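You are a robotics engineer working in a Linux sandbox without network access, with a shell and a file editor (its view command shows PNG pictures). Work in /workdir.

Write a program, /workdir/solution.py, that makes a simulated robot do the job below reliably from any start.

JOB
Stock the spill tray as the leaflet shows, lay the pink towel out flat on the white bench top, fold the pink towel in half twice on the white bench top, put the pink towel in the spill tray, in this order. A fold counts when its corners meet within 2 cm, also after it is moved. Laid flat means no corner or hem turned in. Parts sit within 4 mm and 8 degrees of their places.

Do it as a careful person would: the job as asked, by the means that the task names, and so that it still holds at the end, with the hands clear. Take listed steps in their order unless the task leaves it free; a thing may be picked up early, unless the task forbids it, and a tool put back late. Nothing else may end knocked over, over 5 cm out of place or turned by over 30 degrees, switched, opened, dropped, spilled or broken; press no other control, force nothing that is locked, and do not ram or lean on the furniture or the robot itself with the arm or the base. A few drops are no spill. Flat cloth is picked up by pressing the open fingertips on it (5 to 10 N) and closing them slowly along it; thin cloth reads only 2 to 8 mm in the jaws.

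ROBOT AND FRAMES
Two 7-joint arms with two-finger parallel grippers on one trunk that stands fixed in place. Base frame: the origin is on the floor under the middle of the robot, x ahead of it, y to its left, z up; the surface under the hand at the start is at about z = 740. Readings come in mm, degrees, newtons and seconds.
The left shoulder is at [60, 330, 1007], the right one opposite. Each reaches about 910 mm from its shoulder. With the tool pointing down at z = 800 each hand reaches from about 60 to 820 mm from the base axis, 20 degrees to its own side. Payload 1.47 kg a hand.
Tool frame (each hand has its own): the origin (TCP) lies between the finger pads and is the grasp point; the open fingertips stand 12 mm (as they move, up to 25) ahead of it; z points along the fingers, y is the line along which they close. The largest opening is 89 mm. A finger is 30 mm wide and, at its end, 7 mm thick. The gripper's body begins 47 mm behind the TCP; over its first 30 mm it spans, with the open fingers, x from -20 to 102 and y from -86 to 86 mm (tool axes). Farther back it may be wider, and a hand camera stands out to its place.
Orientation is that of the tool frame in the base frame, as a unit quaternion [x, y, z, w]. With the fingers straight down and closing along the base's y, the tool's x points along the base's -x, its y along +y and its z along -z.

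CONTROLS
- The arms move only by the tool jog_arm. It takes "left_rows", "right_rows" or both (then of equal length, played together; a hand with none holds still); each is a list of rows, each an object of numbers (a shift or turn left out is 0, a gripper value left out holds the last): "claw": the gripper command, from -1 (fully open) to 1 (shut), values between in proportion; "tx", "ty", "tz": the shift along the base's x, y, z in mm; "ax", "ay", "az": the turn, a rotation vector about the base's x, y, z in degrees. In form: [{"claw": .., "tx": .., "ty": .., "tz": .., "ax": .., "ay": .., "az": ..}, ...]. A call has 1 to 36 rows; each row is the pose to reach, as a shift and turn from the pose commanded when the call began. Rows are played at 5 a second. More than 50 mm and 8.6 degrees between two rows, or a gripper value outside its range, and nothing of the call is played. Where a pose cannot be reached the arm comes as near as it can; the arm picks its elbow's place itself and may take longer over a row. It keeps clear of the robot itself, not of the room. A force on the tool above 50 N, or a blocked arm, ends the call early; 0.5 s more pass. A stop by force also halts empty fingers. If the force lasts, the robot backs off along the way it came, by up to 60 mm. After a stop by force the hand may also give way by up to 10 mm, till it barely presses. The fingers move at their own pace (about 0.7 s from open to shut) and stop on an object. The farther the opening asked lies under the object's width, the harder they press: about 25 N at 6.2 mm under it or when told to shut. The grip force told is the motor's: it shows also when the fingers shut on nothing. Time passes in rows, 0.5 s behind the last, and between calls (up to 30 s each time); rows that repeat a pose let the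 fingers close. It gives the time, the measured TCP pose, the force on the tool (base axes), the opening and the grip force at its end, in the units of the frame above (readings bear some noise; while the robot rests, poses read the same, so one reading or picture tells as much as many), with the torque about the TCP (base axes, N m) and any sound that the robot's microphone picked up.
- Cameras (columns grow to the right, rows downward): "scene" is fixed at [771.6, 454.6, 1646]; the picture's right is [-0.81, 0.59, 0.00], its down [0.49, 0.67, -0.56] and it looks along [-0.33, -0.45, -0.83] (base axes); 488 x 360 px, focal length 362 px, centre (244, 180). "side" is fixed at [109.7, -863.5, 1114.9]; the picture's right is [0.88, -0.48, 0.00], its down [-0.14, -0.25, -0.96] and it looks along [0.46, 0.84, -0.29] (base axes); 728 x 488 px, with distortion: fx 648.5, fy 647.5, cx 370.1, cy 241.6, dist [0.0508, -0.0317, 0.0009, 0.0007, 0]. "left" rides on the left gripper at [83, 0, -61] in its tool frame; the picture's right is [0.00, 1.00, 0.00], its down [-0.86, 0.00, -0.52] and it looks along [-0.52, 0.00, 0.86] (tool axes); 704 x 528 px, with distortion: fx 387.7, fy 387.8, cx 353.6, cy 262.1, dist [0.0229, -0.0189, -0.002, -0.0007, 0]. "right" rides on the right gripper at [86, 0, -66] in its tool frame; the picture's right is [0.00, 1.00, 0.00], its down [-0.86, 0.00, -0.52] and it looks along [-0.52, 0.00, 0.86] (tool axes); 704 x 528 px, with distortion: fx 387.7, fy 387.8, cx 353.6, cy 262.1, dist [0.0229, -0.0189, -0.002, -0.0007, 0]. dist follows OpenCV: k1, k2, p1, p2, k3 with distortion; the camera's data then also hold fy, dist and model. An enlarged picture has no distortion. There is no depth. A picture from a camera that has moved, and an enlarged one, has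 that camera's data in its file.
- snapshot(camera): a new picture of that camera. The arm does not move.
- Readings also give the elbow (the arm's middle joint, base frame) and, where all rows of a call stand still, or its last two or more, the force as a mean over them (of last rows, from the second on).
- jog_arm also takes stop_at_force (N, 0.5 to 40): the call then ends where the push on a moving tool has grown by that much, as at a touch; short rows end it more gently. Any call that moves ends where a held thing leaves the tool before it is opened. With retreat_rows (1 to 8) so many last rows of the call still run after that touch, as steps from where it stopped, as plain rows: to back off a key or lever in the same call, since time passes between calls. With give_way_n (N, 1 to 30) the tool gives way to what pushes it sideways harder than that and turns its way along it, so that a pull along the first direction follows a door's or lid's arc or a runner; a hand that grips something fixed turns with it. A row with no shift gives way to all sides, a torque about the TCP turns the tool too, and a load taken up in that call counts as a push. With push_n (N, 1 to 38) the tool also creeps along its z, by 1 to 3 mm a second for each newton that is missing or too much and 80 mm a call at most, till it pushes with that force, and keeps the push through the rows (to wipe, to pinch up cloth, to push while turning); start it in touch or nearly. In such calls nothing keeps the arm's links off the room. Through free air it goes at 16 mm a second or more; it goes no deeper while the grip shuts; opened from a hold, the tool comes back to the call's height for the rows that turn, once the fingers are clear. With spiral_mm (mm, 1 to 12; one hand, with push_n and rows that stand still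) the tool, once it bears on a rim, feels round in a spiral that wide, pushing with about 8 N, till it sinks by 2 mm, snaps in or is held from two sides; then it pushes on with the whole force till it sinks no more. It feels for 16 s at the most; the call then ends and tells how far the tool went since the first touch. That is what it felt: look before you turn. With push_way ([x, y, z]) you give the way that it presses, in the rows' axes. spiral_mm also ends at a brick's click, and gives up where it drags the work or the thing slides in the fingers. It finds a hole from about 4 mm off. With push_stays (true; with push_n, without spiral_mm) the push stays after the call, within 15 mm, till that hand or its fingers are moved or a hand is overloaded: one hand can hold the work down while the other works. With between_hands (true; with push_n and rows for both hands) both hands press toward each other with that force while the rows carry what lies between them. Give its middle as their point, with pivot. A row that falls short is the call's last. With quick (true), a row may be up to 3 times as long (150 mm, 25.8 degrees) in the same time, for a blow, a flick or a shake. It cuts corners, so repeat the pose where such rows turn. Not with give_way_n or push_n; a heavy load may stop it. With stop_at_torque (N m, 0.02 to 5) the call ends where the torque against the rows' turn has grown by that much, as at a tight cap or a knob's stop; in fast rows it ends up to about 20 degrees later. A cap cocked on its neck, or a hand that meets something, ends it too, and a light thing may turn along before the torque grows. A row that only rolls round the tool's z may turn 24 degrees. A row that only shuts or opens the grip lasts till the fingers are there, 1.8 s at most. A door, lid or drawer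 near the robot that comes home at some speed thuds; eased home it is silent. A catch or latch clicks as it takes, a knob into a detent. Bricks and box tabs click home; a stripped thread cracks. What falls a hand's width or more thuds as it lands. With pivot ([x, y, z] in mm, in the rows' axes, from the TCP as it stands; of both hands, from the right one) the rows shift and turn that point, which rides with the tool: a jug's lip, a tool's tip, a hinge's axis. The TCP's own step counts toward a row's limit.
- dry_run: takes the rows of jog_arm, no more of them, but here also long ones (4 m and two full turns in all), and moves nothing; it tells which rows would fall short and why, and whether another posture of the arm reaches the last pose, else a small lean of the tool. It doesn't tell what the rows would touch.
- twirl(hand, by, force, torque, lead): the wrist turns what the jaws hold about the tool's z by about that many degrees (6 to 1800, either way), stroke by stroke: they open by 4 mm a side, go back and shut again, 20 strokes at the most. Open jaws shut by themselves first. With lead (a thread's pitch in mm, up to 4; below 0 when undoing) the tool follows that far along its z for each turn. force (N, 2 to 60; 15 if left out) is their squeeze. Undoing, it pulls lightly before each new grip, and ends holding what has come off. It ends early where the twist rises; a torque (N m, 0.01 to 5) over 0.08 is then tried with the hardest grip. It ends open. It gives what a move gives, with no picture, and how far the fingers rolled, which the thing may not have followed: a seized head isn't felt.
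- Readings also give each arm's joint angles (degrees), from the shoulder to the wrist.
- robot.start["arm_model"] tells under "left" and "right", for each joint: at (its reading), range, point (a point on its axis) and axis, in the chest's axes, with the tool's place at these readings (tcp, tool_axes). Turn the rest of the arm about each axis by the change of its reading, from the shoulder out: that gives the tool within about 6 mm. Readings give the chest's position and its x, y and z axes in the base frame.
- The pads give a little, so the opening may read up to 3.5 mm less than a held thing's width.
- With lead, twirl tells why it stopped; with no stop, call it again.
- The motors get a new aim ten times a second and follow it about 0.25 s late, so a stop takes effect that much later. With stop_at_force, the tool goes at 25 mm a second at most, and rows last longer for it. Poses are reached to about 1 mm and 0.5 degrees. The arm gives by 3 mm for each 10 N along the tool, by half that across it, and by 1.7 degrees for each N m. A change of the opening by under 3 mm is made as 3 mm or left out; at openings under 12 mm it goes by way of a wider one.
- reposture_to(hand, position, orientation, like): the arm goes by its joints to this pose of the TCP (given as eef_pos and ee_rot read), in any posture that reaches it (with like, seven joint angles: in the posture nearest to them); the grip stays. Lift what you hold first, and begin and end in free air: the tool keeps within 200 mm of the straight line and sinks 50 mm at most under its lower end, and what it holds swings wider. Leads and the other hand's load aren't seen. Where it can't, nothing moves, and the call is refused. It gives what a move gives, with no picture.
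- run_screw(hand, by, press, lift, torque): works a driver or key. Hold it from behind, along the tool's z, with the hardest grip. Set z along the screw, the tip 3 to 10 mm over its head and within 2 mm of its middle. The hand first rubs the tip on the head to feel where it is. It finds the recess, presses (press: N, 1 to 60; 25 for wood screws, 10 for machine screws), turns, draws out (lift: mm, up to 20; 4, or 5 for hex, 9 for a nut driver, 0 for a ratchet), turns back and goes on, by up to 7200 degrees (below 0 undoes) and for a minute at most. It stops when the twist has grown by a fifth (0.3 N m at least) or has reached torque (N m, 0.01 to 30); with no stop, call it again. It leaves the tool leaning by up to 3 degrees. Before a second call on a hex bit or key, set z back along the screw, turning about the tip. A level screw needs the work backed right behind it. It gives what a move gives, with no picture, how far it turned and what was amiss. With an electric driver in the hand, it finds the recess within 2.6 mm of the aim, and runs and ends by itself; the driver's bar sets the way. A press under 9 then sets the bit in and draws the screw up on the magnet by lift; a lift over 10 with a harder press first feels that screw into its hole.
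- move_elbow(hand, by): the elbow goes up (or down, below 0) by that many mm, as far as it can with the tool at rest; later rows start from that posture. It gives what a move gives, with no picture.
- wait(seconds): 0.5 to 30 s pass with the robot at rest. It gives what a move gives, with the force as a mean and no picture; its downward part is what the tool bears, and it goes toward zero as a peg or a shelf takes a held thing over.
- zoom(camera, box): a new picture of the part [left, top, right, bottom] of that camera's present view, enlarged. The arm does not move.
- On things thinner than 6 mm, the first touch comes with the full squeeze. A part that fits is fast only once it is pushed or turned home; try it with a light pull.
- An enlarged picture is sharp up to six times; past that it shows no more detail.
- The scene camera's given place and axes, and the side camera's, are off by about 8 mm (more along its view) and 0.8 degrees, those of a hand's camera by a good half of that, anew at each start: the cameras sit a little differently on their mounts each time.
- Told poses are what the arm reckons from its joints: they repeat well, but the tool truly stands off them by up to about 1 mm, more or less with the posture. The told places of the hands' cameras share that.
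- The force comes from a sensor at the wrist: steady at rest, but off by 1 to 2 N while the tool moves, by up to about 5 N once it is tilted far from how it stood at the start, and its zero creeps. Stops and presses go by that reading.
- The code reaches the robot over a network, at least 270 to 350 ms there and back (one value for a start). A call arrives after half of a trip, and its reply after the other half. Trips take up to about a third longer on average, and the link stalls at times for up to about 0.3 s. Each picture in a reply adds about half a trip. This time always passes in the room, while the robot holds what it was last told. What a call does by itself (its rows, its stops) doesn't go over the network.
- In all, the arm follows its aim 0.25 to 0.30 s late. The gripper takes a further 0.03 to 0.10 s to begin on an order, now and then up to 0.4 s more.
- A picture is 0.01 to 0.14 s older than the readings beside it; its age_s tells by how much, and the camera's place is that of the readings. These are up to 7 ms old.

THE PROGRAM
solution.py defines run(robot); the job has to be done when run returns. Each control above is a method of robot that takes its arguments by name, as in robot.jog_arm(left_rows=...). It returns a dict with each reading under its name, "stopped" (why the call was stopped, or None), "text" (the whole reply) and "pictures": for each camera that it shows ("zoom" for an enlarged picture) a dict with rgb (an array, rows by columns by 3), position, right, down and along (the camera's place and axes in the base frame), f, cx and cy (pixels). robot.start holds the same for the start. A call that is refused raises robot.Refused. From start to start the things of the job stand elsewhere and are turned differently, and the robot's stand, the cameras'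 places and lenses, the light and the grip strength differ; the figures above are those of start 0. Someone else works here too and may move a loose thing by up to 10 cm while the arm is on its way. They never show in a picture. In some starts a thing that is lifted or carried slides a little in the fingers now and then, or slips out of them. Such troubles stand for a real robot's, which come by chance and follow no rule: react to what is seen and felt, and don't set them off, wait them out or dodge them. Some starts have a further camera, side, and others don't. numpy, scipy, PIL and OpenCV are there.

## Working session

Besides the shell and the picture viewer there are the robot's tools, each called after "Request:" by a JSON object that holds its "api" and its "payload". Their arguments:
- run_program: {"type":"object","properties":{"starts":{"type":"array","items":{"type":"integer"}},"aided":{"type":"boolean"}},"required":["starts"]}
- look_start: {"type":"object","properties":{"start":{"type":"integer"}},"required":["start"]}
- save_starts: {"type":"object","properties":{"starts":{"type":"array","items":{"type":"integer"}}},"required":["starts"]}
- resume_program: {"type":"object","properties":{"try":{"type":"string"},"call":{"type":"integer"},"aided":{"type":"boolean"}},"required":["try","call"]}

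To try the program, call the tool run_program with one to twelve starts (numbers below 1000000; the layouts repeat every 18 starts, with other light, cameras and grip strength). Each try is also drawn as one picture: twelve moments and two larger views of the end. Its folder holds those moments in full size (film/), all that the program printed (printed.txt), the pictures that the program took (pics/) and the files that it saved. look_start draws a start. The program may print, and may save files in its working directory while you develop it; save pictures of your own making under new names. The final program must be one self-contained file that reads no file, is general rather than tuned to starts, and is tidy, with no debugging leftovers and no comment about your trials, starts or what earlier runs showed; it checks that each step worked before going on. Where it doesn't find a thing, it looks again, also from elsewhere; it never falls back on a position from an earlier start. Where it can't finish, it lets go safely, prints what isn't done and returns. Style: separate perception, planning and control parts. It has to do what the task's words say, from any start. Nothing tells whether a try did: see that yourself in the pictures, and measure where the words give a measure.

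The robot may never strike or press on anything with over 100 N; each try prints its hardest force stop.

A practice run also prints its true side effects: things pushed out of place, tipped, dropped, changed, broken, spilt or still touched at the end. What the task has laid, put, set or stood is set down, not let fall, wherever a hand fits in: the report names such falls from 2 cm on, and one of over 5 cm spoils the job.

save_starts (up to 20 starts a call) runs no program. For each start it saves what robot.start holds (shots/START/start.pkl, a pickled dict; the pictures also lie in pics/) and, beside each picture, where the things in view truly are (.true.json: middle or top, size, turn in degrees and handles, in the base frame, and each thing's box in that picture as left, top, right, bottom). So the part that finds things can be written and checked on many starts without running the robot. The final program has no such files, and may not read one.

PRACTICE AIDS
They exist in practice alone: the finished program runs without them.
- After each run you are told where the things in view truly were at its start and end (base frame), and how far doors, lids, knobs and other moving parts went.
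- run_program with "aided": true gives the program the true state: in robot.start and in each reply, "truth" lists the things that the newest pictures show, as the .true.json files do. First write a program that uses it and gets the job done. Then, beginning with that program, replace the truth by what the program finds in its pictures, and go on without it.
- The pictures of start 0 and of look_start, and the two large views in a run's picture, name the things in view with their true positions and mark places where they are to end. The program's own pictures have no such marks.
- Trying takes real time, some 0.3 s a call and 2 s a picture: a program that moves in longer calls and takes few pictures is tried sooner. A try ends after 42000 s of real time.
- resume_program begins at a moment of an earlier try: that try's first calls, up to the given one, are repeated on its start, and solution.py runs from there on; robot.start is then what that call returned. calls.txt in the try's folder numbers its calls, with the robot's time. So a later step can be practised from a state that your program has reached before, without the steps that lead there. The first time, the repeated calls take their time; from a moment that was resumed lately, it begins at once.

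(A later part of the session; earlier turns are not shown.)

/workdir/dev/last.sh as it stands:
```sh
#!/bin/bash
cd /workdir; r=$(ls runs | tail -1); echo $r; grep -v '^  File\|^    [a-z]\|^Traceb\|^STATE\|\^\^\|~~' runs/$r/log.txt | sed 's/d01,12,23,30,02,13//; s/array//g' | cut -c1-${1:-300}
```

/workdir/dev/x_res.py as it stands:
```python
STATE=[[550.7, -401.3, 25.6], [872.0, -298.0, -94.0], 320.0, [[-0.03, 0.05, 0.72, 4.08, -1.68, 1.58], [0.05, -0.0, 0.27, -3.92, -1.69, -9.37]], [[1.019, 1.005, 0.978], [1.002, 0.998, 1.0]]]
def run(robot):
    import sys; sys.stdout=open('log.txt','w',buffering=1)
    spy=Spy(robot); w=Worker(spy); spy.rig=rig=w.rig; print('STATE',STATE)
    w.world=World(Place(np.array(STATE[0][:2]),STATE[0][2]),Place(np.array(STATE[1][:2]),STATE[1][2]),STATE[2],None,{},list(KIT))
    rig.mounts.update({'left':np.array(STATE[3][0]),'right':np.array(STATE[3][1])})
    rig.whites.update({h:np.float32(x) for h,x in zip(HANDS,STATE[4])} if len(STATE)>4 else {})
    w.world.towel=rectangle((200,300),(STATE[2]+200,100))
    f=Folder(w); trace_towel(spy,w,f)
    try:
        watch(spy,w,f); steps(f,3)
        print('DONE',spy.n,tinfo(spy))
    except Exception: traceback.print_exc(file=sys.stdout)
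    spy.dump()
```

```bash
cd /workdir && dev/last.sh | grep -v "AIM\|has_folds\|let_go"; grep -n "STOCKED\|search\|measure\|take\|Trouble" runs/048_start8/log.txt | head -20 | cut -c1-200
```

```text
066_start10
  [2 t761] observe f0 cover 1.02 mid [506 133] ang 0 sides [375 273 377 276] mis [3 9 1] dbt 2.3 | open 1.00 top 747 z[2, 4, 0, 0]  [373, 275, 376, 274, 463, 464]
  [10] take {'left': '3@137', 'right': '2@144'} {'l': ([1, 0], 6.4), 'r': ([0, -2], 4.8)}
  [19 t816] observe f1 cover 0.50 mid [425 183] ang 4 sides [374 136 375 137] mis [5 7 2] dbt 2.0 | open 0.51 top 762  REL [[7, 0], [5, 0]]
  [27] take {'left': '1@119', 'right': '1@16'} {'l': ([-4, 2], 10.0), 'r': ([3, 2], 8.4)}
  [29 t845] follow_end (([   2. , -145.5]), [[347.0, 214.0, 743.0], [373.0, 49.0, 904.0], [367.0, 45.0, 911.0], [342.0, 213.0, 751.0]])
   held [[347.0, 213.0, 743.0], [354.0, 170.0, 765.0], [347.0, 168.0, 773.0], [342.0, 212.0, 752.0]] [[468.0, 208.0, 752.0], [368.0, 200.0, 752.0]]
  [39 t867] observe f2 cover 0.25 mid [430 131] ang 1 sides [188 134 176 137] mis [16  6  2] dbt 3.4 | open 0.26 top 774  REL [[0, 5], [2, -1], [-15, -4]] z[0, 7, 22, 30] max 18
  [46] scoop {'r': (11.6, np.float64(6.2))}
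   held [[608.0, -345.0, 747.0], [570.0, -349.0, 776.0], [589.0, -340.0, 763.0], [613.0, -342.0, 754.0]] [[486.0, -470.0, 744.0]]
  [57 t924] observe f2 cover 0.25 mid [ 548 -437] ang -67 sides [183 128 189 129] mis [14 21 14] dbt 4.9 | open 0.27 top 781  REL [[5, 1], [-15, 14], [-34, 13]] z[0, 7, 16, 28] max 40 well -5 [-18.   3.]
DONE 57 open 0.27 top 781 z[4, 32, 20, 11]  [36, 18, 24, 5, 20, 40]
REAL 455 {'jog_arm': 419, 'snapshot': 17, 'reposture_to': 16, 'zoom': 1} 14 pics
10:  [31 t59] measure ('left', 'disinfec', '[-0.2 -0.1  0. ] 0.0 up | z740 tilt0')
11:  [33 t62] measure ('left', 'disinfec', '[ 0.1 -1.   0. ] 0.0 up | z740 tilt0')
12:  [38 t73] take ('left', True, 'lean', 34, False)
14:  [44 t81] measure ('left', 'disinfec', '[ 1.  -1.7  0. ] 0.0 LYING -149 | z732 tilt90')
16:  [47 t89] measure ('left', 'wipe pac', '[-0.6 -0.3  0.5] 0.1 up | z740 tilt0')
17:  [49 t92] measure ('left', 'wipe pac', '[-1.   0.5  0.5] 0.1 up | z740 tilt0')
18:  [54 t102] take ('left', True, 'lean', 0, False)
20:  [60 t110] measure ('left', 'wipe pac', '[0.6 0.1 0.5] 0.4 up | z740 tilt0')
24:  [66 t120] search [-4.1  7.2  0. ] 0.0 LYING -138 | z732 tilt90
25:  [69 t126] measure ('left', 'disinfec', '[-1.9 -2.1  0. ] 0.0 LYING -149 | z732 tilt90')
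26:  [69 t126] take ('left', False, 'lean', 15, False)
28:  [75 t136] search [-3.8  7.3  0. ] 0.0 LYING -138 | z732 tilt90
30:  [80 t143] search [-4.  7.  0.] 0.0 LYING -138 | z732 tilt90
32:  [85 t150] search [-3.8  6.9  0. ] 0.0 LYING -138 | z732 tilt90
34:  [90 t157] search [-3.9  7.2  0. ] 0.0 LYING -138 | z732 tilt90
36:  [95 t163] search [-3.9  7.1  0. ] 0.0 LYING -138 | z732 tilt90
38:  [100 t170] search [-3.9  7.2  0. ] 0.0 LYING -138 | z732 tilt90
40:  [105 t177] search [-3.9  7.3  0. ] 0.0 LYING -138 | z732 tilt90
42:  [110 t184] search [-3.8  7.2  0. ] 0.0 LYING -138 | z732 tilt90
44:  [115 t192] search [-3.7  7.3  0. ] 0.0 LYING -138 | z732 tilt90
```

```bash
cd /workdir && ls && ls src dev && wc -l src/*.py && cat dev/build.sh dev/res.sh dev/last.sh
```

```text
__pycache__
dev
pics
runs
shots
solution.py
src
src_old
start0
view
dev:
build.sh
common.py
crop.py
ed.py
feas.py
held.py
l.py
last.sh
lay.py
lg.sh
m2.py
m3.py
montage.py
obs.py
old_i_cloth_plan.py.txt
old_r_towel.py.txt
rcrop.py
res.sh
show.py
sq.py
t1.py
t10.py
t11.py
t12.py
t13.py
t14.py
t15.py
t16.py
t17.py
t18.py
t19.py
t2.py
t3.py
t4.py
t5.py
t6.py
t7.py
t8.py
t9.py
tl.sh
var.sh
x_all.py
x_carry.py
x_carry_old.py
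x_e1.py
x_e2.py
x_e3.py
x_e4.py
x_e5.py
x_e6.py
x_gather.py
x_res.py
x_spy.py
x_stock.py
x_towel.py
x_tw.py
x_var.py
zooms.py

src:
a_geometry.py
b_things.py
c_percept.py
d_percept2.py
e_cloth.py
h_plan.py
i_cloth_plan.py
m_control.py
p_bench.py
q_stock.py
r_towel.py
   234 src/a_geometry.py
   139 src/b_things.py
   225 src/c_percept.py
   210 src/d_percept2.py
   119 src/e_cloth.py
   288 src/h_plan.py
   386 src/i_cloth_plan.py
   140 src/m_control.py
   141 src/p_bench.py
   188 src/q_stock.py
   313 src/r_towel.py
  2383 total
#!/bin/bash
# usage: build.sh [extra dev files]
cd /workdir; cat src/*.py "$@" > solution.py; python3 -m py_compile solution.py && wc -l solution.py
#!/bin/bash
# res.sh run "python lines to run with spy,w,rig,f"  -> builds a program that resumes with that run's known state
cd /workdir
{ echo "STATE=$(grep -h '^STATE' runs/$1/log.txt | head -1 | cut -c7-)"
cat <<'PY'
def run(robot):
    import sys; sys.stdout=open('log.txt','w',buffering=1)
    spy=Spy(robot); w=Worker(spy); spy.rig=rig=w.rig; print('STATE',STATE)
    w.world=World(Place(np.array(STATE[0][:2]),STATE[0][2]),Place(np.array(STATE[1][:2]),STATE[1][2]),STATE[2],None,{},list(KIT))
    rig.mounts.update({'left':np.array(STATE[3][0]),'right':np.array(STATE[3][1])})
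    rig.whites.update({h:np.float32(x) for h,x in zip(HANDS,STATE[4])} if len(STATE)>4 else {})
    w.world.towel=rectangle((200,300),(STATE[2]+200,100))
    f=Folder(w); trace_towel(spy,w,f)
    try:
PY
echo "${2:-f.finish()}" | sed 's/^/        /'
cat <<'PY'
        print('DONE',spy.n,tinfo(spy))
    except Exception: traceback.print_exc(file=sys.stdout)
    spy.dump()
PY
} > dev/x_res.py
dev/build.sh dev/x_spy.py dev/x_towel.py dev/x_carry.py dev/x_res.py
#!/bin/bash
cd /workdir; r=$(ls runs | tail -1); echo $r; grep -v '^  File\|^    [a-z]\|^Traceb\|^STATE\|\^\^\|~~' runs/$r/log.txt | sed 's/d01,12,23,30,02,13//; s/array//g' | cut -c1-${1:-300}
```

```bash
cd /workdir && cat src/r_towel.py
```

```text
# ======================================================================================
# The job: the towel
# ======================================================================================

EMPTY_READING = 2.0
FOUR_LAYERS_READING = 7.5
THICKEST_READING = 24.0
TAUT_FORCE = 0.7
DIAGONAL_SPAN = 385.0
SURE = -10.0
MOST_GOES = 30


class Mishap(Exception):
    """The towel was not as expected, or was missed or lost."""


class TowelHands:
    """Looking at the towel, and taking, moving and letting go of it."""

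    def __init__(self, worker):
        self.worker, self.rig, self.world = worker, worker.rig, worker.world
        self.pinched_at = {}

    def observe(self, folds=0):
        """The whole towel, seen from above."""
        for attempt in range(8):
            if self.world.towel is None:
                self.search()
            box = cv2.boxPoints(cv2.minAreaRect(self.world.towel.astype(np.float32)))
            level = (self.world.levels_at(box.mean(0)) + [BENCH_Z])[0]
            middle = at_height(box.mean(0), level)
            hand = "left" if middle[1] > -110 else "right"
            easy = middle_yaw(hand, middle)
            yaw = easy + wrap(bearing(min(box[1] - box[0], box[2] - box[1], key=norm)) - easy, 180)
            pose = viewing(hand, middle, 430 + 25 * (attempt // 2), yaw + 30 * (attempt // 3), slant=24)
            cloth = spot_cloth(self.worker.look_from_above(hand, pose), 2 ** folds * TOWEL_LAYER, level)
            self.world.towel = cloth and hull_of(cloth.outline)
            if cloth and cloth.is_whole and (norm(cloth.middle - middle[:2]) < 70 or attempt > 1):
                return cloth
        raise Trouble("the towel could not be seen as a whole")

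    def search(self):
        for hand in HANDS:
            cloths = [cloth for cloth in map(spot_cloth, self.worker.sweep(hand)) if cloth and cloth.cover > 0.12]
            if cloths:
                self.world.towel = hull_of(max(cloths, key=lambda cloth: cloth.cover).outline)
                return
        raise Trouble("the towel was not found")

    def holding(self):
        return [hand for hand in HANDS if EMPTY_READING < self.rig.opening(hand) < THICKEST_READING]

    def approach(self, poses):
        """Bring these hands over their poses, open; the other one stays out of the way."""
        for hand in HANDS:
            if hand not in poses:
                self.worker.park(hand)
        for hand, pose in poses.items():
            self.worker.swing_over(hand, pose.shifted(-6 * (len(poses) - 1) * pose.lean), elbow_out=True)
        if self.rig.follow({hand: [pose.shifted(LOOK_BACK * UP)] for hand, pose in poses.items()},
                           openings=dict.fromkeys(poses, FULL_OPENING)):
            raise Mishap

    def check_place(self, cloth, poses, layers):
        """How far from where it was seen each hand finds the towel, from just over its pose."""
        self.approach(poses)
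        shifts = {}
        for hand, pose in poses.items():
            near = spot_cloth(self.rig.look(hand), layers * TOWEL_LAYER)
            shifts[hand] = near and near.shift_from(cloth, pose.pos[:2])
            if shifts[hand] is None:
                raise Mishap
        return shifts

    def take(self, cloth, poses, pinch):
        """Pinch the towel, if it still lies as it was seen. Returns how far from there each hand found it."""
        shifts = self.check_place(cloth, poses, pinch.layers)
        self.pinch({hand: pose.shifted(shifts[hand]) for hand, pose in poses.items()}, pinch)
        return shifts

    def pinch(self, poses, pinch):
        """Press the open fingertips on the cloth and close them slowly along it."""
        openings = [pinch.opening] * 10 + list(np.arange(pinch.opening - 4, 11.9, -4)) + [0.0] * 4
        self.rig.follow({hand: [pose.shifted((20 + 2 * pinch.layers) * UP)] for hand, pose in poses.items()},
                        speed=150, openings=dict.fromkeys(poses, pinch.opening))
        self.rig.press(poses, openings, pinch.push)
        self.rig.grip(dict.fromkeys(poses, 0.0))
        self.pinched_at = poses
        if not all(pinch.least < self.rig.opening(hand) < THICKEST_READING for hand in poses):
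            self.release(poses, pinch.opening)
            raise Mishap

    def scoop(self, cloth, spine):
        """Slide a finger of the right hand under the folded towel's fold, and shut on all its layers."""
        spine = spine.shifted(self.check_place(cloth, {"right": spine.pose(*SCOOP[0])}, 4)["right"])
        self.pinched_at = {}
        self.rig.move("right", spine.pose(*SCOOP[0]), opening=SCOOP[0][3])
        self.rig.move("right", *spine.poses(SCOOP[1:]), speed=40)
        self.rig.play({"right": spine.poses(CLAMP + CLAMP[-1:])}, [step[3] for step in CLAMP[:-1]] + [0.0, 0.0], repeat=2)
        if not FOUR_LAYERS_READING < self.rig.opening("right") < THICKEST_READING:
            self.rig.move("right", *spine.poses(SCOOP[::-1]), opening=SCOOP[0][3], speed=40)
            self.leave(["right"])
            raise Mishap
        return spine

    def follow_end(self, cloth, spine):
        """How far the end of the strip that has this spot has been drawn along since it was seen."""
        end = cloth.edge_near(spine.pos[:2], spine.way)
        for hand in ("right", "left"):
            now = spot_cloth(self.rig.look(hand), 2.5 * TOWEL_LAYER)
            if now:
                rough = now.edge_near(end - DRAWN_NEARER * spine.way, spine.way) - end
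                fine = now.shift_from(replace(cloth, outline=cloth.outline + rough), end + rough + 35 * spine.way, 30)
                if fine is not None:
                    return rough + fine
        raise Mishap

    def let_go(self, spines):
        """Open the upper fingers, and draw the lower ones out from under the fold."""
        self.rig.play(stepping(spines, LET_GO), [step[3] for step in LET_GO], repeat=2)
        self.leave(spines)

    def carry(self, paths, speed=120.0):
        if self.rig.follow(paths, speed) or not set(paths) <= set(self.holding()):
            raise Mishap

    def release(self, hands, opening):
        """Open the fingers slowly, and lift them off the towel."""
        self.rig.open_slowly(hands, opening)
        self.leave(hands)

    def smooth_down(self, hands, drifts=None):
        """Let go with the fingertips lightly on the cloth, so that they smooth out the pleat of the pinch."""
        self.rig.press(hands, [0.0] * 3 + list(np.linspace(14.0, 62.0, 10)), 2.5, drifts)
        self.leave(hands)

    def leave(self, hands):
        poses = {hand: self.rig.pose(hand) for hand in hands}
        self.rig.follow({hand: [drawn_in(hand, pose.shifted(shift)) for shift in (40 * UP, at_height(-2 * pose.lean, 110))]
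                         for hand, pose in poses.items()}, speed=100)

    def stretch(self, room, hold, span):
        """Draw the hands apart till the hanging towel is taut between them. Returns their distance."""
        def pull():
            return (self.rig.force("right")[1] - self.rig.force("left")[1]) / 2

        slack = pull()
        while pull() - slack < TAUT_FORCE and span < 440:
            span += 9.0
            self.carry(hold.paths([hanging(room, span)] * 3))
        return span - max(pull() - slack - 1.0, 0.0) / 0.35

    def put_back(self, hands):
        """Take what these hands still hold back to where they pinched it."""
        self.rig.follow({hand: [self.pinched_at[hand].shifted(z * UP) for z in (40, 4)] for hand in hands}, 120)
        self.smooth_down(hands)

    def trail(self, room, hand):
        """Hang the towel from one hand and draw it out on the bench; the other hand lets go."""
        self.rig.grip({OTHER[hand]: FULL_OPENING})
        self.worker.park(OTHER[hand])
        path = trailing(room, hand, self.rig.pose(hand))
        self.world.towel = hull_of([pose.pos[:2] + aside for pose in path[-4:] for aside in ([-60, 0], [60, 0])])
        for pose in path:
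            if self.rig.opening(hand) > EMPTY_READING:
                self.rig.move(hand, pose, speed=130)
        self.release([hand], TIP_PINCH.opening)


class Folder:
    """Takes the towel through its steps, going back to spreading it whenever its shape is not as it should be."""

    def __init__(self, worker):
        self.worker, self.rig, self.world = worker, worker.rig, worker.world
        self.hands = TowelHands(worker)
        self.folds = None
        self.fold_faces = None
        self.notes = []
        self.poor_passes = 0
        self.laid_by = None

    def finish(self):
        for _ in range(MOST_GOES):
            cloth = self.hands.observe(self.folds or 0)
            if self.folds is None or not cloth.has_folds(self.folds):
                self.folds = 0 if cloth.has_folds(0) else None
            if self.folds == 2:
                self.world.tray = self.worker.find_tray()
                if outside_by(self.world.well, cloth.outline).max() < 6:
                    return
            room = Room(self.world)
            try:
                step = {0: self.fold_once, 1: self.fold_again, 2: self.put_in_tray}.get(self.folds)
                if step is None or not step(room, cloth):
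                    self.spread(room, cloth)
            except Mishap:
                self.recover(room)
        raise Trouble("the towel would not lie as it should")

    def recover(self, room):
        """Let go of the towel: where it was taken, if it has not come far from there, or else drawn out."""
        holding = self.hands.holding()
        for hand in set(HANDS) - set(holding):
            self.rig.grip({hand: FULL_OPENING})
            self.worker.park(hand)
        if holding and all(hand in self.hands.pinched_at and self.rig.pose(hand).pos[2] < 920 for hand in holding):
            self.hands.put_back(holding)
        elif holding:
            self.trail(room, holding[0])

    def spread(self, room, cloth):
        """Make one move toward a flat towel. Trailed by a corner, it shows the opposite one; hung by those two,
        it lies as two triangles whose short sides are uncovered; and hung by a long side, it can be laid flat."""
        laid_by, self.laid_by = self.laid_by, None
        pairs = side_ends(cloth, self.notes, TOWEL_SHORT if laid_by == "diagonal" else TOWEL_LONG)
        if laid_by == "one spot":
            pairs += diagonal_ends(cloth)
            self.notes = [(min(cloth.outline, key=lambda xy: xy[1]), SURE)]
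        hold = choose_hold(room, cloth, pairs) if self.poor_passes < 4 else None
        if hold is None:
            self.shake_out(room, cloth)
        else:
            self.poor_passes += 1.0 if cloth.cover < 0.85 else 0.5
            self.draw_out(room, cloth, hold)

    def draw_out(self, room, cloth, hold):
        """Hang the towel taut between two tips and draw it out on the bench."""
        self.notes = self.notes + [(pose.pos[:2], 1.0) for pose in hold.pinches.values()]
        self.hands.take(cloth, hold.pinches, TIP_PINCH)
        lines = hold.lifting(room)
        self.hands.carry(hold.paths(lines), 150)
        self.hands.pinched_at = {}
        span = self.hands.stretch(room, hold, lines[-1].span)
        diagonal = span > DIAGONAL_SPAN
        if diagonal:
            hold = replace(hold, side=-1.0)
        plan = laying(room, hold, span)
        if plan is None:
            raise Mishap
        there, drawing = plan
        self.hands.carry(hold.paths(there), 100)
        self.world.towel = hull_of([line.spot(hand)[:2] for line in (drawing[0], drawing[-1]) for hand in HANDS])
        self.hands.carry(hold.paths(drawing))
        self.notes = [(self.rig.pose(hand).pos[:2], SURE if diagonal else 1.2) for hand in HANDS]
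        self.laid_by = "diagonal" if diagonal else "side"
        self.rig.follow({hand: [self.rig.pose(hand).at_z(LAY_Z - 3)] for hand in HANDS}, speed=60)
        self.hands.smooth_down(HANDS, {hand: 0.4 * hold.outward(hand) for hand in HANDS})

    def shake_out(self, room, cloth):
        """Hang the towel from one spot of its top layer and trail it along the bench."""
        pinch, inset = (TOP_PINCH, 50.0) if cloth.cover < 0.27 else (TIP_PINCH, TIP_INSET)
        choice = choose_spot(room, cloth, self.notes, pinch, inset)
        if choice is None:
            raise Trouble("no hand can get at the towel")
        hand, pose = choice
        self.notes = self.notes + [(pose.pos[:2], 3.0)]
        self.hands.approach({hand: pose})
        self.hands.pinch({hand: pose}, pinch)
        self.trail(room, hand)

    def trail(self, room, hand):
        self.hands.trail(room, hand)
        self.laid_by, self.notes, self.poor_passes = "one spot", [], 0

    def fold_once(self, room, cloth):
        """Halve the flat towel into a strip. False if it does not lie where that can be done."""
        plan = first_fold(room, cloth)
        if plan is None:
            return False
        paths, spines = plan
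        self.hands.take(cloth, {hand: path[0] for hand, path in paths.items()}, MIDDLE_PINCH)
        self.hands.carry({hand: path[1:4] for hand, path in paths.items()}, 100)
        self.hands.carry({hand: path[4:] for hand, path in paths.items()}, 70)
        self.hands.let_go(spines)
        self.note_fold(spines, 1)
        return True

    def fold_again(self, room, cloth):
        """Take one end of the strip onto the other. False if it does not lie where that can be done."""
        plan = second_fold(room, cloth)
        if plan is None:
            return False
        starts, goals = plan
        self.hands.take(cloth, {hand: spine.pose(*END_TAKE) for hand, spine in starts.items()}, END_PINCH)
        self.hands.carry(stepping(starts, TAKE_UP), 70)
        shift = self.hands.follow_end(cloth, goals["right"])
        goals = {hand: spine.shifted(shift) for hand, spine in goals.items()}
        self.hands.carry(stepping(goals, TURN_OVER), 70)
        self.hands.let_go(goals)
        self.note_fold(goals, 2)
        self.fold_faces = -self.fold_faces
        return True

    def note_fold(self, spines, folds):
        self.folds, self.fold_faces, self.notes = folds, spines["left"].way, []
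        self.world.towel = hull_of(np.vstack([rectangle((90, 90), spine.pos[:2] - 80 * spine.way) for spine in spines.values()]))

    def put_in_tray(self, room, cloth):
        """Lift the folded towel by its fold and lay it in the tray's well. False if it does not lie for that."""
        plan = into_tray(room, cloth, self.fold_faces)
        if plan is None:
            return False
        start, goal = self.hands.scoop(cloth, plan[0]), plan[1]
        up, down = ([leaning_out("right", pose) for pose in poses] for poses in (start.poses(LIFT), goal.poses(LAY)))
        self.hands.carry({"right": up + swinging(up[-1], down[0]) + down[:2]}, 100)
        self.world.towel = self.world.well
        self.hands.carry({"right": down[2:]}, 70)
        self.hands.let_go({"right": goal})
        self.fold_faces = goal.way
        return True
```

```bash
cd /workdir && cat src/i_cloth_plan.py
```

```text
# ======================================================================================
# Planning: room for handling the towel
# ======================================================================================

HANG_Z = 1160.0
LAY_Z = 772.0
ARMS_APART = 160.0


@dataclass(frozen=True)
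class Pinch:
    """How cloth is taken: from which opening, with what push, on how many layers, and the least it then reads."""
    opening: float
    push: float
    layers: int
    least: float

    @property
    def z(self):
        return BENCH_Z + fingertip_lead(0) + 0.55 * self.layers * TOWEL_LAYER


def pinch_poses(hand, xy, way, pinch):
    """The poses at xy that close across this way, the one that winds the wrist less first."""
    middle = middle_yaw(hand, xy)
    yaws = sorted((wound(hand, xy, bearing(way) + turn) for turn in (0, 180)), key=lambda yaw: abs(yaw - middle))
    return [pose for pose in (Pose(at_height(xy, pinch.z), yaw) for yaw in yaws) if can_take(hand, pose)]


def leaning_out(hand, pose):
    """The pose, its fingers leant away from the shoulder if the arm needs that to reach it."""
    outward = unit((pose.pos - SHOULDER[hand])[:2])
    leant = (replace(pose, lean=pose.lean + angle * outward) for angle in np.arange(0.0, 31.0, 3.0))
    return next((option for option in leant if in_reach(hand, option.shifted(10 * outward))), pose)


class Room:
    """The space that the towel and the hands have on the bench."""

    def __init__(self, world):
        self.world = world
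        self.obstacles = Obstacles(world.solids(towel=False))

    def is_bare(self, xy):
        """Whether this is a spot of the bench top itself."""
        return xy[0] > self.world.front_x + 8 and self.world.levels_at(xy) != [] and outside_by(
            rectangle(TRAY_SIZE), self.world.tray.to_local(xy))[0] > 0

    def fits(self, paths, opening, gap=8.0):
        """Whether the hands can go these ways in step, clear of the things on the bench and of each other."""
        if not all(can_take(hand, pose) for hand, path in paths.items() for pose in path):
            return False
        points = hand_points(opening)
        for poses in zip(*paths.values()):
            bodies = [pose.to_base(points) for pose in poses]
            arms = [np.linspace(SHOULDER[hand][:2], pose.pos[:2], 20) for hand, pose in zip(paths, poses)]
            if self.obstacles.gap(bodies) < gap or len(poses) == 2 and (
                    least_distance(*arms) < ARMS_APART or least_distance(*bodies) < 25):
                return False
        return True

    def fits_pinch(self, poses, pinch):
        return (self.fits({hand: [pose] for hand, pose in poses.items()}, pinch.opening)
                and self.fits({hand: [pose.shifted(LOOK_BACK * UP)] for hand, pose in poses.items()}, FULL_OPENING))

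    @property
    def hanging_spot(self):
        """Where the right hand holds the towel up: well over the bench, and left of the tray."""
        return np.array([min(self.world.front_x + 190, 470.0),
                         max(tray_solid(self.world.tray)[:, 1].max() + 60, -30.0)])

    @property
    def folding_spot(self):
        """Where the middle of the first fold is laid."""
        right_end = max([0.0, tray_solid(self.world.tray)[:, 1].max() + 110]
                        + [solid[:, 1].max() + 185 for solid in self.world.stocked_solids()])
        return np.array([max(self.world.front_x + 190, 435.0), right_end + TOWEL_LONG / 2])


def least_distance(first, second):
    return cKDTree(first).query(second)[0].min()


# ======================================================================================
# Planning: spreading the towel
# ======================================================================================

TIP_PINCH = Pinch(44.0, 7.0, 1, 2.2)
TOP_PINCH = Pinch(36.0, 6.5, 1, 2.2)
TIP_INSET = 18.0
TAUT_SHORTFALL = 48.0
FARTHEST_X = 675.0


@dataclass(frozen=True)
class Line:
    """Two hands side by side: their middle, the bearing from the right one to the left one, and their distance."""
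    middle: np.ndarray
    way: float
    span: float

    def spot(self, hand):
        return self.middle + at_height(SIDE[hand] * self.span / 2 * heading(self.way), 0.0)

    def toward(self, other, share):
        return Line(*(a + share * (b - a) for a, b in
                      ((self.middle, other.middle), (self.way, other.way), (self.span, other.span))))


@dataclass(frozen=True)
class Hold:
    """The towel held by two tips. side is 1 where its body lies to the left of the line, else -1; the yaws,
    counted from the line's bearing, point each hand along its corner's diagonal."""
    pinches: dict
    line: Line
    side: float
    yaws: dict

    def paths(self, lines):
        return {hand: [leaning_out(hand, Pose(line.spot(hand), line.way + self.yaws[hand])) for line in lines]
                for hand in HANDS}

    def outward(self, hand):
        """The way that a hand's corner points when the towel is laid down."""
        return unit([self.side, SIDE[hand]])

    def lifting(self, room):
        """The lines from the pinches up to where the towel hangs free."""
        span = min(self.line.span, 330.0) - 14
        low = Line(self.line.middle + 70 * UP, self.line.way, span)
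        high = replace(low, middle=low.middle + 170 * UP)
        return [low] + [high.toward(hanging(room, span), share) for share in np.linspace(0, 1, 7)]


def hanging(room, span):
    return Line(at_height(room.hanging_spot + [0, span / 2], HANG_Z), 90.0, span)


def body_side(cloth, left, right):
    """1 if the towel lies to the left of the line from the right spot to the left one, else -1."""
    return 1.0 if (cloth.middle - right) @ across(left - right) > 0 else -1.0


def holds_on(room, cloth, tips):
    """The ways in which the hands can take these tips, one each, and hang the towel up."""
    spots = {hand: tip.xy + TIP_INSET * tip.inward for hand, tip in tips.items()}
    between = spots["left"] - spots["right"]
    line = Line(at_height((spots["left"] + spots["right"]) / 2, TIP_PINCH.z), 90 + wrap(bearing(between) - 90),
                norm(between))
    side = body_side(cloth, spots["left"], spots["right"])
    diagonals = {"right": 45 * side, "left": 180 - 45 * side}
    for poses in itertools.product(*(pinch_poses(hand, spots[hand], tips[hand].inward, TIP_PINCH) for hand in HANDS)):
        pinches = dict(zip(HANDS, poses))
        hold = Hold(pinches, line, side, {
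            hand: pose.yaw - line.way + wrap(line.way + diagonals[hand] - bearing(tips[hand].inward))
            for hand, pose in pinches.items()})
        lines = hold.lifting(room) + [hanging(room, 420.0)]
        if (room.fits_pinch(pinches, TIP_PINCH) and room.fits(hold.paths(lines), 10.0)
                and all(laying(room, hold, span) for span in (230.0, 340.0, 450.0))):
            yield hold


def ranked_tips(cloth, notes):
    """The towel's tips, likeliest corner first. Each note is a spot and the doubt that it adds to a tip there."""
    tips = [replace(tip, doubt=max(tip.doubt + sum(more for spot, more in notes if norm(tip.xy - spot) < 50), 0.3))
            for tip in cloth.tips()]
    return sorted(tips, key=lambda tip: tip.doubt)


def side_ends(cloth, notes, length):
    """Pairs of tips that seem to be the ends of one side, best first, and for choice of a side so long.
    How far apart they are tells the more, the more open the towel lies."""
    other_length = TOWEL_LONG + TOWEL_SHORT - length
    second_best = np.interp(cloth.cover, [0.7, 0.9], [1.5, 6.0]) if length == TOWEL_LONG else 4.0
    pairs = []
    for first, second in itertools.combinations(ranked_tips(cloth, notes), 2):
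        distance = norm(first.xy - second.xy) + 6
        misfit = min(abs(distance - length) / 14, abs(distance - other_length) / 14 + second_best, second_best + 1.5)
        doubt = first.doubt + second.doubt + misfit * np.interp(cloth.cover, [0.35, 0.5], [0.0, 1.0])
        if distance < TOWEL_LONG + 25 and doubt < np.interp(cloth.cover, [0.6, 0.8], [4.8, 8.5]):
            pairs.append((doubt, (first, second)))
    return [tips for _, tips in sorted(pairs, key=lambda pair: pair[0])]


def diagonal_ends(cloth):
    """Pairs of tips that lie about as far apart as opposite corners, the farthest first."""
    pairs = [(norm(first.xy - second.xy), (first, second)) for first, second in itertools.combinations(cloth.tips(), 2)]
    return [tips for distance, tips in sorted(pairs, key=lambda pair: -pair[0]) if distance > TOWEL_LONG + 30]


def choose_hold(room, cloth, pairs):
    """A two-handed hold on the first of these pairs of tips that allows one, or None."""
    for pair in pairs:
        if all(room.is_bare(tip.xy + TIP_INSET * tip.inward) for tip in pair):
            tips = sorted(pair, key=lambda tip: -tip.xy[1])
            for order in (tips, tips[::-1]):
                for hold in holds_on(room, cloth, dict(zip(HANDS, order))):
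                    return hold
    return None


def laying(room, hold, span):
    """The lines that take the hanging towel to the bench, and those that draw it out there; or None.

    Drawn away from the robot, it is first let down before the bench's edge, which wipes its lower corners out.
    """
    length = TOWEL_SHORT if span > (TOWEL_LONG + TOWEL_SHORT) / 2 - TAUT_SHORTFALL else TOWEL_LONG
    front, y = room.world.front_x, hanging(room, span).middle[1]
    for shorter, aside in itertools.product((0, 30, 60, 90, 130), (0, 40, 80)):
        if hold.side > 0:
            end = min(front + length + 28, FARTHEST_X) - shorter
            there = [(front - 40, length + 50), (front - 40, length - 75)]
            drawing = [(front + 50, length - 75), (0.45 * front + 0.55 * end, 0.46 * length), (end - 80, 45)]
        else:
            end = max(front + 70, 325.0)
            start = min(end + length + 40, FARTHEST_X) - shorter
            there = [(start, length + 30), (start, length + 5)]
            drawing = [(start - 45, length - 25), ((start + end) / 2, 0.53 * length), (end + 80, 55)]
        drawing += [(end - 25 * hold.side, 12), (end, 0), (end - 6 * hold.side, 0)]
        there, drawing = ([Line(np.array([x, y + aside, min(LAY_Z + z, HANG_Z)]), 90.0, span) for x, z in steps]
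                          for steps in (there, drawing))
        if room.fits(hold.paths(there + drawing), TIP_PINCH.opening):
            return there, drawing
    return None


def choose_spot(room, cloth, notes, pinch, inset):
    """A hand and its pose for taking the towel at one spot, so far inside a tip or else anywhere; or None."""
    spots = [(tip.xy + inset * tip.inward, tip.inward) for tip in ranked_tips(cloth, notes)]
    spots += [(cloth.middle + share * (xy - cloth.middle), unit(cloth.middle - xy))
              for share in (0.7, 0.4, 0.1) for xy in cloth.outline[::25]]
    for (xy, way), hand in itertools.product(spots, HANDS):
        on_rack = TRAY_TOP - BENCH_Z if room.world.levels_at(xy)[-1:] == [TRAY_TOP] else 0.0
        for pose in pinch_poses(hand, xy, way, pinch):
            if xy[0] > room.world.front_x + 12 and room.fits_pinch({hand: pose.shifted(on_rack * UP)}, pinch):
                return hand, pose.shifted(on_rack * UP)
    return None


def trailing(room, hand, pose):
    """One hand's way to lift the towel clear by one spot, and to draw it out to the left on the bench."""
    start = room.hanging_spot
    poses = [pose.shifted(100 * UP), pose.at_z(HANG_Z), replace(pose, pos=at_height(start, HANG_Z + 70))]
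    poses += [replace(pose, pos=at_height(start + [0, y], z)) for y, z in ((5, HANG_Z + 30), (195, 985), (390, 790), (405, LAY_Z))]
    return [drawn_in(hand, leaning_out(hand, replace(p, lean=np.zeros(2)))) for p in poses]


# ======================================================================================
# Planning: folding the towel and putting it in the tray
# ======================================================================================

@dataclass(frozen=True)
class Spine:
    """A spot of a fold or an edge, on the surface; the way that it faces; and the yaw and the sideways lean of a
    hand that holds it there.

    A step gives the place of the lower fingertip, ahead of that spot and above the surface, then the fingers' lean
    toward the towel, and their opening.
    """
    pos: np.ndarray
    way: np.ndarray
    yaw: float
    splay: np.ndarray = field(default_factory=lambda: np.zeros(2))

    def pose(self, ahead, up, lean, opening):
        axes = turn3(at_height(lean * across(self.way), 0.0)) @ Pose(self.pos, self.yaw, self.splay).axes
        fingertip = self.pos + at_height(ahead * self.way, up)
        to_middle = opening / 2 * axes[:, 1] * np.sign(axes[:2, 1] @ -self.way)
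        return Pose.from_axes(fingertip + to_middle - fingertip_lead(opening) * axes[:, 2], axes, self.yaw)

    def poses(self, steps):
        return [self.pose(*step) for step in steps]

    def shifted(self, shift):
        return replace(self, pos=self.pos + at_height(shift, 0.0))


def stepping(spines, steps):
    return {hand: spine.poses(steps) for hand, spine in spines.items()}


SHUT = 10.0
LET_GO = ((-20, 11, 5, 22), (-19, 11, 11, 34), (-16, 10, 15, 46), (-8, 10, 15, 52), (0, 13, 15, 52), (8, 24, 15, 52))

# For the first fold the towel is pinched up along its middle, so that both halves hang down alike, and drawn out.
MIDDLE_PINCH = Pinch(52.0, 7.0, 1, 2.2)
MIDDLE_SPACING = 270.0
DRAW_OUT = ((-213, 140, 0, SHUT), (-144, 117, 0, SHUT), (-92, 96, 8, SHUT), (-56, 68, 10, SHUT), (-34, 37, 10, SHUT),
            (-24, 18, 10, SHUT), (-20, 10, 10, SHUT))
# The half that will lie on top comes out longer, so the pinches are set toward it. They also slant the crease a
# little, which shifts that half to the left: it lies inside the second fold, which pushes it out the other way.
ALLOWANCE = {"left": 9.0, "right": 3.0}


def lengthwise(cloth):
    """The direction of the towel's long sides that points to the left."""
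    corners = cloth.corners()
    along = unit(corners[1] + corners[2] - corners[0] - corners[3])
    return along * np.sign(along[1])


def first_fold(room, cloth):
    """For each hand, its way from the pinch till the fold is laid down, and its spot of that fold; or None."""
    along = lengthwise(cloth)
    way, middle = -across(along), cloth.corners().mean(0)
    spots = {hand: cloth.midway(middle + SIDE[hand] * MIDDLE_SPACING / 2 * along, way, TOWEL_SHORT / 2)
             - ALLOWANCE[hand] * way for hand in HANDS}
    for poses in itertools.product(*(pinch_poses(hand, spots[hand], along, MIDDLE_PINCH) for hand in HANDS)):
        pinches = dict(zip(HANDS, poses))
        spines = {hand: Spine(at_height(room.folding_spot + spots[hand] - middle, BENCH_Z), way, pose.yaw)
                  for hand, pose in pinches.items()}
        paths = {hand: [pose] + [leaning_out(hand, onward) for onward in
                                 [pose.shifted(50 * UP), pose.shifted(163 * UP)] + spines[hand].poses(DRAW_OUT)]
                 for hand, pose in pinches.items()}
        if room.fits_pinch(pinches, MIDDLE_PINCH) and room.fits(paths, MIDDLE_PINCH.opening):
            return paths, spines
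    return None


# For the second fold both hands take the strip's right end, leaning apart so that the wrists have room. Lifting it
# draws the other end nearer, to where they both reach it.
END_SPACING, END_SPLAY = 100.0, 10.0
END_PINCH = Pinch(56.0, 8.0, 2, 3.5)
END_TAKE = (10, 5, 12, END_PINCH.opening)
TAKE_UP = ((-12, 40, 12, SHUT), (10, 110, 10, SHUT), (45, 150, 10, SHUT), (-60, 168, 0, SHUT))
DRAWN_NEARER = 148.0
# The cloth gathered in the jaws unfolds by so much as it is let go.
GATHERED = 21.0
TURN_OVER = ((-110, 135, 4, SHUT), (-70, 100, 10, SHUT), (-42, 55, 10, SHUT), (-26, 22, 10, SHUT), (-20, 10, 10, SHUT))


def second_fold(room, cloth):
    """Each hand's spot at the strip's right end and at its left one, or None."""
    way = lengthwise(cloth)
    loose = sorted(cloth.side_facing(across(way))[:2], key=lambda corner: corner @ way)
    way = unit(loose[1] - loose[0])
    starts, goals = {}, {}
    for hand in HANDS:
        outward = -SIDE[hand] * across(way)
        lane = -across(way) * TOWEL_SHORT / 4 + END_SPACING / 2 * outward
        start, goal = (cloth.edge_near(corner + lane, side * way) for corner, side in zip(loose, (-1, 1)))
        yaw = wound(hand, start, bearing(-outward))
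        starts[hand] = Spine(at_height(start, BENCH_Z), -way, yaw, -END_SPLAY * outward)
        goals[hand] = Spine(at_height(goal - GATHERED * way, BENCH_Z + 2 * TOWEL_LAYER), way, yaw, -END_SPLAY * outward)
        path = starts[hand].poses((END_TAKE,) + TAKE_UP) + goals[hand].shifted(-DRAWN_NEARER * way).poses(TURN_OVER + LET_GO)
        if not room.fits({hand: path}, END_PINCH.opening):
            return None
    return starts, goals


# The right hand takes the folded towel by its fold, as with a spatula.
SCOOP = ((15, 60, 38, 62), (15, 5.3, 38, 62), (-14, 5.3, 38, 62))
CLAMP = tuple((-14, 5.8, 38, opening) for opening in np.arange(58.0, SHUT - 1, -4))
LIFT = ((-14, 30, 30, SHUT), (-20, 95, 10, SHUT), (-40, 175, 0, SHUT), (-40, 215, 0, SHUT))
# Its hanging end is let down behind the tray and drawn in over the rim, which sweeps all its layers one way.
LAY = ((-255, 225, 0, SHUT), (-255, 182, 0, SHUT), (-160, 182, 0, SHUT), (-105, 150, 3, SHUT), (-70, 105, 6, SHUT),
       (-42, 58, 6, SHUT), (-26, 30, 6, SHUT), (-20, 18, 6, SHUT))
FOLD_IN_WELL = 88.0
CARRY_Z = 1075.0


def swinging(start, goal):
    """The right hand's way across, high enough for the hanging towel to clear what stands in the tray."""
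    return [drawn_in("right", replace(start.toward(goal, share).at_z(CARRY_Z), lean=np.zeros(2)))
            for share in np.linspace(0, 1, 9)]


def into_tray(room, cloth, facing):
    """Where the folded towel's fold lies and where it is to lie in the well, or None."""
    tray = room.world.tray
    corners = cloth.side_facing(facing)
    way = unit(corners[0] + corners[1] - corners[2] - corners[3])
    edge = at_height(cloth.edge_near((corners[0] + corners[1]) / 2, way), BENCH_Z)
    options = []
    for turn, end, aside in itertools.product((90, -90), (0, 180), (0, -10)):
        start = Spine(edge, way, wound("right", edge, bearing(way) + turn))
        onward = heading(tray.yaw + end)
        xy = tray.to_base(np.add(WELL_CENTRE, [0, aside])) + FOLD_IN_WELL * onward
        goal = Spine(at_height(xy, TRAY_FLOOR), onward, wound("right", xy, bearing(onward) + turn))
        if all(room.fits({"right": [spine.pose(*step)]}, step[3], gap=1.0)
               for spine, steps in ((start, SCOOP), (goal, LAY[2:] + LET_GO)) for step in steps):
            strain = sum(norm(leaning_out("right", pose).lean - pose.lean) for pose in start.poses(LIFT) + goal.poses(LAY))
            options.append((abs(goal.yaw - start.yaw) + 3 * strain - 5 * aside, start, goal))
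    return min(options, key=lambda option: option[0])[1:] if options else None
```

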